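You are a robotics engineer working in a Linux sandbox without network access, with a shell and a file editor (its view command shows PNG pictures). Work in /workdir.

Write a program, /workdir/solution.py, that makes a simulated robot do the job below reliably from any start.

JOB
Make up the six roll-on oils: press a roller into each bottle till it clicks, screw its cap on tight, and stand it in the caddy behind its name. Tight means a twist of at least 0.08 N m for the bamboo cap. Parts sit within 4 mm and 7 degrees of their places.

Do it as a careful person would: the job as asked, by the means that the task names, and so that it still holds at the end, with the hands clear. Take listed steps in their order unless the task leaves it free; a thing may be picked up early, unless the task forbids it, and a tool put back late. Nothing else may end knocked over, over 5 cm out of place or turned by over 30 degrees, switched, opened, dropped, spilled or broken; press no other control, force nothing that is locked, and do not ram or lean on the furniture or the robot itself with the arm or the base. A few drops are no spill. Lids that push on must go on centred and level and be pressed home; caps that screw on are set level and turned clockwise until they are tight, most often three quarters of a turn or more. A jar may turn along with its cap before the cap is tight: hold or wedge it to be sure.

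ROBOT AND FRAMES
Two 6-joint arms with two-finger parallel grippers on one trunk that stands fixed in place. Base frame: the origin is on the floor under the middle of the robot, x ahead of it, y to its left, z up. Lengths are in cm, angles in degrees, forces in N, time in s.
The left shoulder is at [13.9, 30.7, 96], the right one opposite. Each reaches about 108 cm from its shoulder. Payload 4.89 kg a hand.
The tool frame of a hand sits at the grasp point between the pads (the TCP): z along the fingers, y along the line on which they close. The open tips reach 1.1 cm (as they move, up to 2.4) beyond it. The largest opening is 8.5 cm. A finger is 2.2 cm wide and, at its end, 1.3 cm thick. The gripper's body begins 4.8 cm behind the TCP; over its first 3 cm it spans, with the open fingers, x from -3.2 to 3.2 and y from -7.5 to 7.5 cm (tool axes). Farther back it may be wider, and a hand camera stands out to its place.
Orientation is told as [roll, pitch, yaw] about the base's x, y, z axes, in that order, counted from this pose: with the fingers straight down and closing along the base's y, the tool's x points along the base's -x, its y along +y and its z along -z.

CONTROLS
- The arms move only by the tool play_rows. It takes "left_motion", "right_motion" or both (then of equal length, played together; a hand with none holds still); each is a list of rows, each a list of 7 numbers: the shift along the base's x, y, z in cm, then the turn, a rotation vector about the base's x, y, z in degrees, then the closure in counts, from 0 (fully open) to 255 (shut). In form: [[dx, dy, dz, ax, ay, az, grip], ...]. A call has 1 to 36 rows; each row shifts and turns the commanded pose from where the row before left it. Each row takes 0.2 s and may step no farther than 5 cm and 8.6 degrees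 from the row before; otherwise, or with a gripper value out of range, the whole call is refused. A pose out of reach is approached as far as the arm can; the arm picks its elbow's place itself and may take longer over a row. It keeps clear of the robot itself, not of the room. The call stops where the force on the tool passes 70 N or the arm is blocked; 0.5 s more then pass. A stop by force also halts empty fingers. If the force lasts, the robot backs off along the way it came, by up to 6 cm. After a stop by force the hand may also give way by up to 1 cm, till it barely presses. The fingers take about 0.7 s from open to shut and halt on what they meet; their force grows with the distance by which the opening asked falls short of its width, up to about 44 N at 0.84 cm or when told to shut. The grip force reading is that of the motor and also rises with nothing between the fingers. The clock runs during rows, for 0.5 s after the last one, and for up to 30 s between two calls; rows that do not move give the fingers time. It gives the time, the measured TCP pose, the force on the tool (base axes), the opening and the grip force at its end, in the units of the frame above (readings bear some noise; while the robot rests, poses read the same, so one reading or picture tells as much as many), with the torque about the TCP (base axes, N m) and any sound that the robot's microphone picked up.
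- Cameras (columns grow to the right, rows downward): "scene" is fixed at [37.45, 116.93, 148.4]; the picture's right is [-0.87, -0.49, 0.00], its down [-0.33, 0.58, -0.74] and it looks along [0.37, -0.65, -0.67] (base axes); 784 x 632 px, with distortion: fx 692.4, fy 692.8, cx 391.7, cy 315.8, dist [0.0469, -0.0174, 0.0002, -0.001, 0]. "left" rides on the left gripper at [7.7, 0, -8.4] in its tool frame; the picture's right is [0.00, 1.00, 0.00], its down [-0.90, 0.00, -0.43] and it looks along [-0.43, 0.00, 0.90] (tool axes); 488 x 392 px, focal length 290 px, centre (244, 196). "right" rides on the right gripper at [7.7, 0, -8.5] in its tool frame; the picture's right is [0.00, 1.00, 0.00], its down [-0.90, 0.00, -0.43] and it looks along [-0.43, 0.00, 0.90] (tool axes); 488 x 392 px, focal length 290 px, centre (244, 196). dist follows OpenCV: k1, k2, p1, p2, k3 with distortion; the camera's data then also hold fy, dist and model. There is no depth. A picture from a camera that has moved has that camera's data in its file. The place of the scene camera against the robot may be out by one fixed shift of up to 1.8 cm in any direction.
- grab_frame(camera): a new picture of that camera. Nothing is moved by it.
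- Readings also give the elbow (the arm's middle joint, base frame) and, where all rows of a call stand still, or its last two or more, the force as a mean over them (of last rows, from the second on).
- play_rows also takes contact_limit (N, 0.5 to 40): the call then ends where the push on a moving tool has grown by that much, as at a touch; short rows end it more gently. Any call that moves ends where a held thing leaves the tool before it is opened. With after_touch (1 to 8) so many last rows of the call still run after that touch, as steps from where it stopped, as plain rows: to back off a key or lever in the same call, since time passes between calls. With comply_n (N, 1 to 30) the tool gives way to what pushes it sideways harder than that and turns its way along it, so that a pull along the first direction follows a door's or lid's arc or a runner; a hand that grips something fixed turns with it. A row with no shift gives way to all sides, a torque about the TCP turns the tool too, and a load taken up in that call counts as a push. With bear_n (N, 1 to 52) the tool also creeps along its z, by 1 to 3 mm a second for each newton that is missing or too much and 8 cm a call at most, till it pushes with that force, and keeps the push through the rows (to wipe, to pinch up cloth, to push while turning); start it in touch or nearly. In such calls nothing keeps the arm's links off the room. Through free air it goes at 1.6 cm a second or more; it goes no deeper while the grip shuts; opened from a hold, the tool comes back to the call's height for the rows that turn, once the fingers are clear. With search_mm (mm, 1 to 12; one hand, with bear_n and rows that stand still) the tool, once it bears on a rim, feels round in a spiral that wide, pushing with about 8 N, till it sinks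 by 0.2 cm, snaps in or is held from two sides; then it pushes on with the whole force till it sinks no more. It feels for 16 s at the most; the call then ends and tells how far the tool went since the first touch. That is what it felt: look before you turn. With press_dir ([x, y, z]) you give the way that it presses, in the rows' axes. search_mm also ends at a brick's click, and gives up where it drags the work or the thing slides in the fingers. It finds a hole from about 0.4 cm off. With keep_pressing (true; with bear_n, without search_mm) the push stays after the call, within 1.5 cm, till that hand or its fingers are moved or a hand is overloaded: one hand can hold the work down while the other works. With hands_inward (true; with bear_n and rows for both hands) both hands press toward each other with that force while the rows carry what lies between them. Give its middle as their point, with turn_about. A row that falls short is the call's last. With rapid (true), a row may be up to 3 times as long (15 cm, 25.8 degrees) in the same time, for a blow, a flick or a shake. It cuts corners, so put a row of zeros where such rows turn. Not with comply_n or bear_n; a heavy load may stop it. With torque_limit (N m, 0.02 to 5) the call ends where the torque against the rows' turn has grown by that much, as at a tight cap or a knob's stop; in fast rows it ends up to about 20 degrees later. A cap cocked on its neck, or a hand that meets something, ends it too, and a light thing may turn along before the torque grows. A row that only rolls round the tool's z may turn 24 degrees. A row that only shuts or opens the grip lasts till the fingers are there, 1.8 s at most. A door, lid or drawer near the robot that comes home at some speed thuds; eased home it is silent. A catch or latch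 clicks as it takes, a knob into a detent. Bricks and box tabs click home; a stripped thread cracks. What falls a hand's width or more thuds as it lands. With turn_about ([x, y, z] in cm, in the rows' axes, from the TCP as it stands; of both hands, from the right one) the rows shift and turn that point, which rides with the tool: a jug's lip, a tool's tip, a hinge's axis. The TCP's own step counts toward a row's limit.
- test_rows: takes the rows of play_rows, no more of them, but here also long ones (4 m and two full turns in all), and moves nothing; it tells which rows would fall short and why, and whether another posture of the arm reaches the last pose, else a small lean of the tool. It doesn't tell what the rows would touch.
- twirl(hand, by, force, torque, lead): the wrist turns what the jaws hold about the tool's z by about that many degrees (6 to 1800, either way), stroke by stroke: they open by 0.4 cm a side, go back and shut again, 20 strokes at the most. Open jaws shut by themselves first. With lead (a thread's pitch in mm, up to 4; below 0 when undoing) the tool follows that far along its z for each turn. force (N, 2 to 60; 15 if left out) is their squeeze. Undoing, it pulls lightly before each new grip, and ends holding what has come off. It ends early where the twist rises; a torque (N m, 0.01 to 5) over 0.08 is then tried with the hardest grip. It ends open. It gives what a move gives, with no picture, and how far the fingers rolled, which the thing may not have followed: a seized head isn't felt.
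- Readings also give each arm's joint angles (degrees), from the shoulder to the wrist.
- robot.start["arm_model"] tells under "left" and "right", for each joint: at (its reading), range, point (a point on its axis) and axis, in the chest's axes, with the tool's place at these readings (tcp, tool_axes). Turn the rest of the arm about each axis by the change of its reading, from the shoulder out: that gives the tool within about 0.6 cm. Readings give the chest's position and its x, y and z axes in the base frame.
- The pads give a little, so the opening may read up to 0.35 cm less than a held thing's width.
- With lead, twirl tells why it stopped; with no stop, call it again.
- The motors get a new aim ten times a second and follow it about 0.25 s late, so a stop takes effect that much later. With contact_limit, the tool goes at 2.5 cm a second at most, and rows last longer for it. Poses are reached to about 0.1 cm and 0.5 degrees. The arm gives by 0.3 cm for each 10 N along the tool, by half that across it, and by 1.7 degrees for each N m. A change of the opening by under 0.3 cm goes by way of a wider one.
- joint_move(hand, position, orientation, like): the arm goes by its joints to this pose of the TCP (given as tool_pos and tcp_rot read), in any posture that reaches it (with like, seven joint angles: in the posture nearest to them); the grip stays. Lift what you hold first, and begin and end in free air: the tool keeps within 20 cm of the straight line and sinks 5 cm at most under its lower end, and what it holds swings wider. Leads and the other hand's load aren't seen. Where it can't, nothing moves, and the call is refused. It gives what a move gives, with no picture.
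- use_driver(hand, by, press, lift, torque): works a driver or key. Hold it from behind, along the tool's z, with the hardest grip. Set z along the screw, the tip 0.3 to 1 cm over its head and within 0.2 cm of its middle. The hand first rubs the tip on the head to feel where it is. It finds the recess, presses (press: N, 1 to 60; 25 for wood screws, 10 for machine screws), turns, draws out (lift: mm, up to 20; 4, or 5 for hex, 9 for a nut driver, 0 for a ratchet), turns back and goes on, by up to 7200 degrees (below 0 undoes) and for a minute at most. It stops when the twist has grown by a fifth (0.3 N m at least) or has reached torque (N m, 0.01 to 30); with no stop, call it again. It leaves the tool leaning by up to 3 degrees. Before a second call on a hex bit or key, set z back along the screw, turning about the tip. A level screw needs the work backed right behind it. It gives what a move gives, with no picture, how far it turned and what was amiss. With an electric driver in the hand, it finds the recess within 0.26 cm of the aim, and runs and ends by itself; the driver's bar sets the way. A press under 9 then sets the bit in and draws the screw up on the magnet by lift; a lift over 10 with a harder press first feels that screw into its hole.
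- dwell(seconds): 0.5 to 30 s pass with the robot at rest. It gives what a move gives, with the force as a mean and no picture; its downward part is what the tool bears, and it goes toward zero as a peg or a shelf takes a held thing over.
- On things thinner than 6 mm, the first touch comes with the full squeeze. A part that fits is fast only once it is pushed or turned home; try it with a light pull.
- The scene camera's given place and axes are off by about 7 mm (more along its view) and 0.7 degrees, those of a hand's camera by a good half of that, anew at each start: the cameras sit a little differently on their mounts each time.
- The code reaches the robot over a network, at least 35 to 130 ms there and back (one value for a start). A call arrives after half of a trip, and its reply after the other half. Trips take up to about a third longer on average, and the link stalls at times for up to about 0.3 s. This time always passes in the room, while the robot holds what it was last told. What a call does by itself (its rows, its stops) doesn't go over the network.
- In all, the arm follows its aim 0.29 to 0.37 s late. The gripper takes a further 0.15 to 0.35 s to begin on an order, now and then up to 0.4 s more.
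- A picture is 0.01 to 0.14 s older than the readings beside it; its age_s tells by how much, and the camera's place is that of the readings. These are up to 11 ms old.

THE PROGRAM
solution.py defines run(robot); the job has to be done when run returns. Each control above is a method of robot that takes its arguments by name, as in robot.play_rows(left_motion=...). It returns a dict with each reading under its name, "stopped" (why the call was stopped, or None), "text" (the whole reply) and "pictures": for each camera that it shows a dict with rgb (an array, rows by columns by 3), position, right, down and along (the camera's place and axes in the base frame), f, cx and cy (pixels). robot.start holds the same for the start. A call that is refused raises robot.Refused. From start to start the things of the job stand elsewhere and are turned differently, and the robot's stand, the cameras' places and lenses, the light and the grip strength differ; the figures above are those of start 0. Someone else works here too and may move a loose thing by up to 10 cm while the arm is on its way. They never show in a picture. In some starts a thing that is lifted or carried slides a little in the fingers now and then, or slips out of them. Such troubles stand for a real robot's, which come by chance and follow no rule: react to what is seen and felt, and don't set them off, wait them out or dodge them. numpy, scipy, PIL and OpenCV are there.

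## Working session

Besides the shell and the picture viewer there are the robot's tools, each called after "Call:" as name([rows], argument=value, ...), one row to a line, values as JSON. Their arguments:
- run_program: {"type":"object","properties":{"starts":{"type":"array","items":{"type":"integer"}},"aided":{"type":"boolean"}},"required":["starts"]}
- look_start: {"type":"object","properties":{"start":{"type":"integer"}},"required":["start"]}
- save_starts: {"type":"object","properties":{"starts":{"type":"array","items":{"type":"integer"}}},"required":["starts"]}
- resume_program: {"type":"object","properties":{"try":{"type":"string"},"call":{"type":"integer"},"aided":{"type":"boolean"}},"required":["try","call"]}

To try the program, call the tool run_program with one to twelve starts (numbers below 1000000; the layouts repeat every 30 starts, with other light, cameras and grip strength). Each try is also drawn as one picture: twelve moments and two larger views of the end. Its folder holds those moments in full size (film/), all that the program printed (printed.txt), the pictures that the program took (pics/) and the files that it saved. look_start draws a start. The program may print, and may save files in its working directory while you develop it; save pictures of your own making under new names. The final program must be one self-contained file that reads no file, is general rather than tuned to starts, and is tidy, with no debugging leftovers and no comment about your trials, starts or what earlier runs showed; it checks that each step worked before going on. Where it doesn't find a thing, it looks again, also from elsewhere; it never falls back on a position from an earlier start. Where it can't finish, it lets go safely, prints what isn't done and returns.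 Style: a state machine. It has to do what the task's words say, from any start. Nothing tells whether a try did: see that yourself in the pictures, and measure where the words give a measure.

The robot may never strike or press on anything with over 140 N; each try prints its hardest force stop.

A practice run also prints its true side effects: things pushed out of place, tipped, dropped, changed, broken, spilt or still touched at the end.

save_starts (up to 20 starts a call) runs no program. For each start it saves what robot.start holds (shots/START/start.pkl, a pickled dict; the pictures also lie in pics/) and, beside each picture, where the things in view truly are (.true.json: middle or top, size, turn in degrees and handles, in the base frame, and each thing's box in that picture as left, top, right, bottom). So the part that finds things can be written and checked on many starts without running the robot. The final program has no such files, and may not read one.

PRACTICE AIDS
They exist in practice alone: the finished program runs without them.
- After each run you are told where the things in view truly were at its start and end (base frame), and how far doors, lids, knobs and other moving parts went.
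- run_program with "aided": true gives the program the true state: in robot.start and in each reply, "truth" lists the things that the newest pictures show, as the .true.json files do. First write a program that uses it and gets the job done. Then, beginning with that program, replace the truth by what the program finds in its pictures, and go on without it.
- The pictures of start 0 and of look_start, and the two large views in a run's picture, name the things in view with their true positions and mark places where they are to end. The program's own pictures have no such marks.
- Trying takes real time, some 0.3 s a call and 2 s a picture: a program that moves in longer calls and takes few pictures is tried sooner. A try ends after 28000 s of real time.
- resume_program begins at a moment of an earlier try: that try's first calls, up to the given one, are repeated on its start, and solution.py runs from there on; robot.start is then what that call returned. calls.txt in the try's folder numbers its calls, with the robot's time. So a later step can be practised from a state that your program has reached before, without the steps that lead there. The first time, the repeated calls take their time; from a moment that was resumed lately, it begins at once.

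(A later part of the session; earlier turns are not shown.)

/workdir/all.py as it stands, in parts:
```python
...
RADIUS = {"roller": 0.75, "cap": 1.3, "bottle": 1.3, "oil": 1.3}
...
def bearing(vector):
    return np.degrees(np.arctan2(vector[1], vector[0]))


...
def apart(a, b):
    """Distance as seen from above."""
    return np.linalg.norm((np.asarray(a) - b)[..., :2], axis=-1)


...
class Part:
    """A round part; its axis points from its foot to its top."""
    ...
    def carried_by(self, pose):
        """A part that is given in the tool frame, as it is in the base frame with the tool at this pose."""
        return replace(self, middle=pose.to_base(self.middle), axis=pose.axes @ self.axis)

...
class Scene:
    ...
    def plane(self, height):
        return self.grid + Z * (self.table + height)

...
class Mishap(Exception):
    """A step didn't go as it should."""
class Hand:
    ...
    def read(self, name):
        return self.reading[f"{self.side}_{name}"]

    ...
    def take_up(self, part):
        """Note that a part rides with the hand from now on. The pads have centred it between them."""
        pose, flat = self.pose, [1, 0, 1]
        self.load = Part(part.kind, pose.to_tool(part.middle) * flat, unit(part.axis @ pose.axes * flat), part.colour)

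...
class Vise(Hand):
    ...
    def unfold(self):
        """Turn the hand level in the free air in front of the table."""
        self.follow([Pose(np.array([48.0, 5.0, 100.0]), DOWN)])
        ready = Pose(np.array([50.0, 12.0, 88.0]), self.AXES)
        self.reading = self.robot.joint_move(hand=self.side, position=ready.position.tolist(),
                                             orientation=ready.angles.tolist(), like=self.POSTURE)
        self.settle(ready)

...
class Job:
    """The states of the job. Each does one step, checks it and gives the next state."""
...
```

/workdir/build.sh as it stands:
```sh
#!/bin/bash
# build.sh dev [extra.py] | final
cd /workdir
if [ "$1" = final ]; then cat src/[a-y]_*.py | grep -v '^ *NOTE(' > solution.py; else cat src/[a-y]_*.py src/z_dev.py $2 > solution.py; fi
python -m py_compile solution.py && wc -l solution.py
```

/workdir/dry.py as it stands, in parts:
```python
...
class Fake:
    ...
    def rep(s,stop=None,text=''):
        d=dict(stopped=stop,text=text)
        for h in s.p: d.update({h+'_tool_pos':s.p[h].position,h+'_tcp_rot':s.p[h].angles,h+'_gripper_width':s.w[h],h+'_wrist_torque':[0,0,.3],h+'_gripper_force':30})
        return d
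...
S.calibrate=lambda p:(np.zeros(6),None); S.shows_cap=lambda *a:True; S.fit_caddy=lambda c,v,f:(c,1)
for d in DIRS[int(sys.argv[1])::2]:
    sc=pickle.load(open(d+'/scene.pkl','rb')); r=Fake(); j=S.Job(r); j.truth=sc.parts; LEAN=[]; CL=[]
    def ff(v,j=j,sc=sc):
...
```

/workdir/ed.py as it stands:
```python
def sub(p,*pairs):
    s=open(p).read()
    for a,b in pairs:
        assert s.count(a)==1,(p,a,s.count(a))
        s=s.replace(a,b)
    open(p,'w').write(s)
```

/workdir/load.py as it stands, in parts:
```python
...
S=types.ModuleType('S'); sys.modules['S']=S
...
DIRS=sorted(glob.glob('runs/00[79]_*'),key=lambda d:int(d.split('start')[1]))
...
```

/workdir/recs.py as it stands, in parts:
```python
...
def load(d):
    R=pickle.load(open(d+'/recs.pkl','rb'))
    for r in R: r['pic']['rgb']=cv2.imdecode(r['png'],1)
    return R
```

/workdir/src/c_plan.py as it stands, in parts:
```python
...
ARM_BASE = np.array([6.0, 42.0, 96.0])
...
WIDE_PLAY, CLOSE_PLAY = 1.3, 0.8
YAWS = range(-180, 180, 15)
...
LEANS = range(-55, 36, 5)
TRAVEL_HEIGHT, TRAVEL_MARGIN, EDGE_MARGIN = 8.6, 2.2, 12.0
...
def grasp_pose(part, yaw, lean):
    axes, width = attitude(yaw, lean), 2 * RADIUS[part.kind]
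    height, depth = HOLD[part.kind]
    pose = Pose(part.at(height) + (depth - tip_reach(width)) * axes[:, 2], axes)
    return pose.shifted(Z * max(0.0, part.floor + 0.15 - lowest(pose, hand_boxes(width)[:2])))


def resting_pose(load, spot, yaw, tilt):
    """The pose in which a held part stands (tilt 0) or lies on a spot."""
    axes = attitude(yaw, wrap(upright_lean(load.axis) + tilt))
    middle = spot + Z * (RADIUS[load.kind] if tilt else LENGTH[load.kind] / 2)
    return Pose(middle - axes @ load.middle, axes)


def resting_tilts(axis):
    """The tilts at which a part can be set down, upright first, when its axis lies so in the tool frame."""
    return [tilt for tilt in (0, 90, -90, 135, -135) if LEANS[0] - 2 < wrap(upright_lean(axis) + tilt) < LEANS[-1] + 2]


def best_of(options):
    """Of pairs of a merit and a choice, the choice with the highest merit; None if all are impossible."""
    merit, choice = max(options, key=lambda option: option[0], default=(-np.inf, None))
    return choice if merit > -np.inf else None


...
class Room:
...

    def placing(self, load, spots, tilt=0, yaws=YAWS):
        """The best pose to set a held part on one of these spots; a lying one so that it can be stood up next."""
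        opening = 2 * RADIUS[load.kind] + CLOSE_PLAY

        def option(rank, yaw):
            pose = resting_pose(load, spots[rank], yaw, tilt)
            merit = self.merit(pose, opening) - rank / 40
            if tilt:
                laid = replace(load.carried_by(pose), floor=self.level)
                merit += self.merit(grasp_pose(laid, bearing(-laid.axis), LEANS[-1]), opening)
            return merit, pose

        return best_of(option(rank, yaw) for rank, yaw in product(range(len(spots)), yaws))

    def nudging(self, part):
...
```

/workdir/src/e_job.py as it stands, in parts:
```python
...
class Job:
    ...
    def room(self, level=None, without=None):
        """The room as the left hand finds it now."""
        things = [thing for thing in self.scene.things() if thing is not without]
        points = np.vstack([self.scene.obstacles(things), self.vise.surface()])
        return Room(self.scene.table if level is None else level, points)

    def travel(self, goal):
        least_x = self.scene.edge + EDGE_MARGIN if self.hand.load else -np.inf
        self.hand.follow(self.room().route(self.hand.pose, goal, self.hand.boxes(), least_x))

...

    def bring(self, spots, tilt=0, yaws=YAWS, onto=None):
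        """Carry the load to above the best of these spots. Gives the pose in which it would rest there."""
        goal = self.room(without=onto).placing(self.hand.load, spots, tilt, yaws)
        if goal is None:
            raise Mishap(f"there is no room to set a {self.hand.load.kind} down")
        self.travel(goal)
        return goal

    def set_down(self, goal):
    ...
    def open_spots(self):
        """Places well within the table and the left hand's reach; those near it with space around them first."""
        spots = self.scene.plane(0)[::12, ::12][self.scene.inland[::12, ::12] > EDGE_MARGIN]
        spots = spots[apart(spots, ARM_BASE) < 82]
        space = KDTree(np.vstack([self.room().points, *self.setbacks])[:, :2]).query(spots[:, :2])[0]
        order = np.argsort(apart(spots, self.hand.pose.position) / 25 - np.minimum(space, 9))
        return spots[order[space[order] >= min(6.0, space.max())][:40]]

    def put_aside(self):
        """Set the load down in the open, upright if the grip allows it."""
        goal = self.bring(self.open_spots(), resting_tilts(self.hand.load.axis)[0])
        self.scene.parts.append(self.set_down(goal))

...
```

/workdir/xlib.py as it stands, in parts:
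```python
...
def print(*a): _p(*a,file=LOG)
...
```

```bash
cd /workdir; cp -r src src_ctx5; cat > /tmp/e.py <<'EOF'
from ed import sub
sub('src/c_plan.py',
('''    def placing(self, load, spots, tilt=0, yaws=YAWS):
        """The best pose to set a held part on one of these spots; a lying one so that it can be stood up next."""
        opening = 2 * RADIUS[load.kind] + CLOSE_PLAY

        def option(rank, yaw):
            pose = resting_pose(load, spots[rank], yaw, tilt)
            merit = self.merit(pose, opening) - rank / 40
            if tilt:
                laid = replace(load.carried_by(pose), floor=self.level)
                merit += self.merit(grasp_pose(laid, bearing(-laid.axis), LEANS[-1]), opening)
            return merit, pose

        return best_of(option(rank, yaw) for rank, yaw in product(range(len(spots)), yaws))
''','''    def placing(self, load, spots, yaws, tilt):
        """The best pose to set a held part on one of these spots; a lying one so that it can be stood up next."""
        opening = 2 * RADIUS[load.kind] + CLOSE_PLAY

        def option(rank, yaw):
            pose = resting_pose(load, spots[rank], yaw, tilt)
            merit = self.merit(pose, opening) - rank / 40
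            if tilt and merit > -np.inf:
                laid = replace(load.carried_by(pose), floor=self.level)
                merit += max(self.merit(grasp_pose(laid, bearing(-laid.axis), LEANS[-1]), opening), -10)
            return merit, pose

        return best_of(option(rank, yaw) for rank, yaw in product(range(len(spots)), yaws))
'''))
sub('src/e_job.py',
('''    def bring(self, spots, tilt=0, yaws=YAWS, onto=None):
        """Carry the load to above the best of these spots. Gives the pose in which it would rest there."""
        goal = self.room(without=onto).placing(self.hand.load, spots, tilt, yaws)
        if goal is None:
            raise Mishap(f"there is no room to set a {self.hand.load.kind} down")
        self.travel(goal)
        return goal
''','''    def bring(self, spots, yaws=YAWS, tilts=(0,), onto=None):
        """Carry the load to above the best of these spots. Gives the pose in which it would rest there."""
        for tilt in tilts:
            if goal := self.room(without=onto).placing(self.hand.load, spots, yaws, tilt):
                self.travel(goal)
                return goal
        raise Mishap(f"there is no room to set the {self.hand.load.kind} down")
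'''),
('''        return spots[order[space[order] >= min(6.0, space.max())][:40]]
''','''        return spots[order[space[order] >= min(4.0, space.max())]]
'''),
('''        """Set the load down in the open, upright if the grip allows it."""
        goal = self.bring(self.open_spots(), resting_tilts(self.hand.load.axis)[0])
''','''        """Set the load down in the open, upright if the grip and the room allow it."""
        goal = self.bring(self.open_spots(), tilts=resting_tilts(self.hand.load.axis))
'''))
EOF
python /tmp/e.py 2>&1 || (cp /tmp/e.py ./_e.py && python _e.py); (time python dry3.py 0) > o0.txt 2>&1 & (cd /workdir; time python dry3.py 1) > o1.txt 2>&1; wait; cat /workdir/o0.txt /workdir/o1.txt | cut -c1-400
```

```text
runs/007_start1 cap 90 [71.55 44.62 75.34] [-0.13 -0.99  0.  ] okTT 2 0 6
runs/007_start3 bottle 90 [70.29 47.63 75.27] [ 1.   -0.02  0.  ] okT 2 0 3
runs/007_start5 roller 90 [67.64 58.85 74.86] [-1.  0.  0.] okT 6 0 13
runs/009_start7 oil 90 [78.95 41.27 75.22] [-0.86  0.51  0.  ] okT 2 0 6
runs/009_start7 roller 90 [89.87 82.83 74.67] [ 0.65 -0.76  0.  ] oknnn 2 0 3
runs/009_start9 bottle 90 [69.36 56.83 75.39] [0.92 0.4  0.  ] okTT 2 0 4
runs/009_start13 oil 90 [76.83 60.34 75.33] [-0.4   0.92  0.  ] okT 2 0 5
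runs/009_start13 roller 135 [82.95 75.77 74.93] [-0.62 -0.33 -0.71] okn 2 0 3
runs/009_start15 cap 90 [75.   31.87 75.28] [ 0.14 -0.99  0.  ] okT 1 0 3
runs/009_start15 roller 90 [66.72 72.56 74.73] [ 0.7  -0.71  0.  ] okn 2 0 4
Counter({('ok', 2): 19, ('ok', 1): 11, ('okT', 2): 3, ('okTT', 2): 2, ('okn', 2): 2, ('okT', 6): 1, ('oknnn', 2): 1, ('okT', 1): 1})

real	2m9.576s
user	2m8.989s
sys	0m0.216s
runs/007_start2 bottle 90 [70.28 64.75 75.36] [-0.33  0.94  0.  ] okT 1 0 3
runs/007_start4 bottle 90 [72.36 38.99 75.17] [-0.97 -0.26  0.  ] okT 1 0 2
runs/007_start4 roller 90 [78.8  55.89 74.62] [0.97 0.25 0.  ] okTT 2 0 5
runs/007_start6 roller 90 [72.57 65.62 74.74] [ 0.61 -0.79  0.  ] okT 2 0 5
runs/007_start6 roller 90 [67.98 63.12 74.74] [-0.99  0.11  0.  ] okT 1 0 2
runs/009_start8 cap 90 [73.27 38.5  75.23] [-0.73  0.68  0.  ] okT 2 0 7
runs/009_start10 roller 90 [87.8  85.38 74.91] [ 0.26 -0.97  0.  ] oknnn 2 0 4
runs/009_start14 roller 135 [89.48 82.76 74.94] [-0.45  0.55 -0.71] okn 2 0 3
runs/009_start14 roller 135 [66.58 59.45 74.94] [ 0.7   0.07 -0.71] ok 3 0 6
runs/009_start16 roller 135 [90.19 79.51 75.  ] [ 0.41 -0.57 -0.71] oknnn 3 0 4
runs/009_start16 bottle 90 [78.64 46.23 75.4 ] [-0.69  0.72  0.  ] okT 2 0 3
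runs/009_start16 oil 90 [75.16 60.46 75.4 ] [0.89 0.46 0.  ] okTT 2 0 4
Counter({('ok', 2): 20, ('ok', 1): 8, ('okT', 1): 3, ('okT', 2): 3, ('okTT', 2): 2, ('oknnn', 2): 1, ('okn', 2): 1, ('ok', 3): 1, ('oknnn', 3): 1})

real	1m59.322s
user	1m57.557s
sys	0m0.136s
```

```bash
cd /workdir; cat > dry4.py <<'EOF'
src=open('dry.py').read(); exec(src[:src.index('for d in DIRS')])
for d in DIRS:
    sc=pickle.load(open(d+'/scene.pkl','rb')); r=Fake(); j=S.Job(r); LEAN=[]; CL=[]; STATE=''
    for k in ('table','edge','inland','card','caddy','board','parts'): setattr(j.scene,k,getattr(sc,k))
    j.vise.unfold()
    out=[]
    for kind in ('roller','cap','bottle'):
        p=S.Part(kind,np.r_[75,50,sc.table+S.RADIUS[kind]],S.X*-1,'',sc.table)
        g=S.grasp_pose(p,0,35); j.hand.robot.p['left']=g; j.hand.reading=r.rep(); j.hand.take_up(p)
        spots=j.open_spots(); room=j.room(); load=j.hand.load
        ok=[(s[:2].round().tolist(),y) for s in spots for y in S.YAWS if room.merit(S.resting_pose(load,s,y,0),2*S.RADIUS[kind]+.8)>-np.inf]
        out.append((kind,len(spots),len(ok),ok[:1]))
    print(d,sc.caddy.top[:2].round(),out,flush=True)
EOF
python dry4.py
```

```text
runs/007_start1 [93. 50.] [('roller', 25, 15, [([80.0, 62.0], -75)]), ('cap', 25, 26, [([80.0, 62.0], -75)]), ('bottle', 25, 115, [([80.0, 62.0], -75)])]
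runs/007_start2 [93. 49.] [('roller', 22, 14, [([86.0, 26.0], -135)]), ('cap', 22, 23, [([83.0, 26.0], -120)]), ('bottle', 22, 99, [([83.0, 26.0], -135)])]
runs/007_start3 [87. 50.] [('roller', 14, 6, [([77.0, 20.0], -75)]), ('cap', 14, 20, [([77.0, 65.0], 90)]), ('bottle', 14, 96, [([77.0, 65.0], -45)])]
runs/007_start4 [93. 51.] [('roller', 20, 20, [([86.0, 26.0], 135)]), ('cap', 20, 44, [([86.0, 26.0], -135)]), ('bottle', 20, 156, [([86.0, 26.0], -135)])]
runs/007_start5 [91. 52.] [('roller', 28, 40, [([83.0, 23.0], -150)]), ('cap', 28, 55, [([83.0, 23.0], -120)]), ('bottle', 28, 196, [([83.0, 23.0], -120)])]
runs/007_start6 [91. 51.] [('roller', 14, 13, [([74.0, 17.0], -105)]), ('cap', 14, 19, [([74.0, 17.0], -105)]), ('bottle', 14, 70, [([74.0, 17.0], -105)])]
runs/009_start7 [92. 53.] [('roller', 27, 15, [([83.0, 29.0], -120)]), ('cap', 27, 27, [([86.0, 26.0], -135)]), ('bottle', 27, 166, [([86.0, 26.0], -135)])]
runs/009_start8 [92. 51.] [('roller', 22, 79, [([74.0, 29.0], -75)]), ('cap', 22, 82, [([74.0, 29.0], -90)]), ('bottle', 22, 173, [([74.0, 29.0], -105)])]
runs/009_start9 [92. 55.] [('roller', 19, 17, [([80.0, 17.0], -105)]), ('cap', 19, 38, [([80.0, 17.0], -90)]), ('bottle', 19, 135, [([80.0, 17.0], -120)])]
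runs/009_start10 [94. 53.] [('roller', 38, 134, [([77.0, 26.0], -105)]), ('cap', 38, 155, [([77.0, 26.0], -105)]), ('bottle', 38, 317, [([77.0, 26.0], -105)])]
runs/009_start11 [94. 50.] [('roller', 25, 31, [([74.0, 20.0], -105)]), ('cap', 25, 50, [([74.0, 20.0], -105)]), ('bottle', 25, 149, [([74.0, 20.0], -105)])]
runs/009_start12 [91. 48.] [('roller', 23, 34, [([77.0, 17.0], -105)]), ('cap', 23, 67, [([77.0, 17.0], -105)]), ('bottle', 23, 145, [([77.0, 17.0], -105)])]
runs/009_start13 [91. 57.] [('roller', 25, 64, [([77.0, 26.0], -105)]), ('cap', 25, 71, [([77.0, 26.0], -105)]), ('bottle', 25, 192, [([77.0, 26.0], -105)])]
runs/009_start14 [90. 50.] [('roller', 22, 36, [([74.0, 17.0], -105)]), ('cap', 22, 57, [([74.0, 17.0], -105)]), ('bottle', 22, 159, [([74.0, 17.0], -105)])]
runs/009_start15 [93. 49.] [('roller', 28, 25, [([83.0, 23.0], -105)]), ('cap', 28, 29, [([83.0, 23.0], -105)]), ('bottle', 28, 103, [([74.0, 50.0], -45)])]
runs/009_start16 [90. 49.] [('roller', 11, 3, [([80.0, 26.0], -75)]), ('cap', 11, 11, [([80.0, 26.0], -105)]), ('bottle', 11, 82, [([80.0, 26.0], -105)])]
```

```bash
cd /workdir; cat > _e.py <<'EOF'
from ed import sub
sub('src/e_job.py',
('''        """Places well within the table and the left hand's reach; those near it with space around them first."""
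        spots = self.scene.plane(0)[::12, ::12][self.scene.inland[::12, ::12] > EDGE_MARGIN]
        spots = spots[apart(spots, ARM_BASE) < 82]
        space = KDTree(np.vstack([self.room().points, *self.setbacks])[:, :2]).query(spots[:, :2])[0]
        order = np.argsort(apart(spots, self.hand.pose.position) / 25 - np.minimum(space, 9))
        return spots[order[space[order] >= min(4.0, space.max())]]
''','''        """Free places in the left hand's reach; first those near it, with space around them and far from the edge."""
        spots, inland = self.scene.plane(0)[::8, ::8].reshape(-1, 3), self.scene.inland[::8, ::8].ravel()
        space = KDTree(np.vstack([self.room().points, *self.setbacks])[:, :2]).query(spots[:, :2])[0]
        worth = np.minimum(space, 9) + np.minimum(inland, EDGE_MARGIN) - apart(spots, self.hand.pose.position) / 25
        free = (space > 3.5) & (inland > 2 * self.vise.INSET) & (apart(spots, ARM_BASE) < 82)
        return spots[free][np.argsort(-worth[free])]
'''))
sub('src/c_plan.py',("- rank / 40","- rank / 60"))
EOF
python _e.py; python dry4.py
```

```text
runs/007_start1 [93. 50.] [('roller', 84, 101, [([80.0, 62.0], -75)]), ('cap', 84, 138, [([80.0, 62.0], -75)]), ('bottle', 84, 453, [([80.0, 62.0], -75)])]
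runs/007_start2 [93. 49.] [('roller', 86, 101, [([84.0, 26.0], -105)]), ('cap', 86, 136, [([84.0, 26.0], -120)]), ('bottle', 86, 407, [([84.0, 26.0], -135)])]
runs/007_start3 [87. 50.] [('roller', 48, 39, [([76.0, 66.0], 135)]), ('cap', 48, 78, [([72.0, 24.0], -60)]), ('bottle', 48, 336, [([72.0, 24.0], -90)])]
runs/007_start4 [93. 51.] [('roller', 75, 110, [([86.0, 26.0], 135)]), ('cap', 75, 181, [([86.0, 26.0], -135)]), ('bottle', 75, 614, [([86.0, 26.0], -135)])]
runs/007_start5 [91. 52.] [('roller', 101, 161, [([82.0, 24.0], 75)]), ('cap', 101, 236, [([82.0, 24.0], -120)]), ('bottle', 101, 666, [([82.0, 24.0], -120)])]
runs/007_start6 [91. 51.] [('roller', 69, 96, [([74.0, 16.0], -105)]), ('cap', 69, 121, [([74.0, 16.0], -105)]), ('bottle', 69, 378, [([74.0, 16.0], -105)])]
runs/009_start7 [92. 53.] [('roller', 84, 62, [([86.0, 28.0], -135)]), ('cap', 84, 104, [([84.0, 28.0], -135)]), ('bottle', 84, 516, [([84.0, 28.0], -135)])]
runs/009_start8 [92. 51.] [('roller', 91, 299, [([74.0, 30.0], -90)]), ('cap', 91, 372, [([74.0, 30.0], -90)]), ('bottle', 91, 679, [([74.0, 30.0], -105)])]
runs/009_start9 [92. 55.] [('roller', 73, 78, [([76.0, 32.0], -60)]), ('cap', 73, 138, [([76.0, 32.0], -60)]), ('bottle', 73, 508, [([72.0, 48.0], -120)])]
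runs/009_start10 [94. 53.] [('roller', 125, 422, [([76.0, 28.0], -105)]), ('cap', 125, 516, [([76.0, 28.0], -105)]), ('bottle', 125, 1029, [([76.0, 28.0], -105)])]
runs/009_start11 [94. 50.] [('roller', 97, 202, [([72.0, 20.0], -90)]), ('cap', 97, 254, [([72.0, 20.0], -90)]), ('bottle', 97, 635, [([72.0, 20.0], -105)])]
runs/009_start12 [91. 48.] [('roller', 76, 137, [([78.0, 16.0], -105)]), ('cap', 76, 236, [([78.0, 16.0], -105)]), ('bottle', 76, 511, [([78.0, 16.0], -105)])]
runs/009_start13 [91. 57.] [('roller', 93, 283, [([76.0, 28.0], -90)]), ('cap', 93, 333, [([76.0, 28.0], -105)]), ('bottle', 93, 695, [([76.0, 28.0], -105)])]
runs/009_start14 [90. 50.] [('roller', 85, 174, [([76.0, 20.0], -105)]), ('cap', 85, 263, [([76.0, 20.0], -105)]), ('bottle', 85, 621, [([76.0, 20.0], -105)])]
runs/009_start15 [93. 49.] [('roller', 102, 115, [([80.0, 16.0], -120)]), ('cap', 102, 174, [([80.0, 16.0], -120)]), ('bottle', 102, 418, [([74.0, 50.0], -45)])]
runs/009_start16 [90. 49.] [('roller', 69, 135, [([80.0, 26.0], -75)]), ('cap', 69, 164, [([80.0, 24.0], 120)]), ('bottle', 69, 471, [([80.0, 24.0], -105)])]
```

```bash
cd /workdir; (time python dry3.py 0) > o0.txt 2>&1 & (cd /workdir; time python dry3.py 1) > o1.txt 2>&1; wait; cd /workdir; tail -n 5 o0.txt o1.txt | cut -c1-400; python dry.py 0 | cut -c1-250; cat /tmp/one.py; ./build.sh dev /tmp/one.py
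```

```text
==> o0.txt <==
Counter({('ok', 2): 19, ('ok', 1): 11, ('okT', 2): 4, ('okTT', 2): 2, ('okn', 2): 2, ('oknnn', 2): 1, ('okT', 1): 1})

real	6m19.346s
user	6m12.788s
sys	0m0.201s

==> o1.txt <==
Counter({('ok', 2): 20, ('ok', 1): 8, ('okT', 1): 3, ('okT', 2): 3, ('okTT', 2): 2, ('oknnn', 2): 1, ('okn', 2): 1, ('ok', 3): 1, ('oknnn', 3): 1})

real	6m18.674s
user	6m14.890s
sys	0m0.215s
runs/007_start1 84 sim 1060 cpu 20 bad 0 0 [5, 0, 5, 0, 0, 0] [] [64.0, 21.0] [64.0, 21.0]
runs/007_start3 84 sim 1048 cpu 20 bad 0 0 [0, 0, 0, 0, 0, 0] [] [64.0, 23.0] [64.0, 24.0]
runs/007_start5 69 sim 859 cpu 16 bad 0 0 [0, 0, 0, 0, 0] [] [64.0, 18.0] [64.0, 18.0]
runs/009_start7 84 sim 1077 cpu 18 bad 0 0 [15, 0, 0, 0, 0, 5] ['r0/0.8'] [63.0, 13.0] [63.0, 35.0]
  tidy roller [100.43  48.55  75.22] 0 State.TIDY
runs/009_start9 87 sim 1070 cpu 32 bad 0 0 [0, 0, 0, 0, 0, 0] [] [64.0, 22.0] [64.0, 24.0]
runs/009_start11 69 sim 836 cpu 25 bad 0 0 [10, 5, 5, 5, 5] [] [64.0, 24.0] [64.0, 24.0]
runs/009_start13 69 sim 852 cpu 19 bad 0 0 [5, 0, 0, 0, 0] ['r0/0.8'] [64.0, 13.0] [64.0, 24.0]
  tidy roller [90.2  83.18 74.88] 135 State.CHOOSE
  tidy roller [84.   24.   74.73] 135 State.CHOOSE
  tidy roller [80.   14.   74.73] 90 State.CHOOSE
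runs/009_start15 93 sim 1154 cpu 33 bad 0 0 [0, 0, 0, 0, 0, 0] [] [64.0, 12.0] [64.0, 18.0]
MAX_MISHAPS=8
1571 solution.py
```

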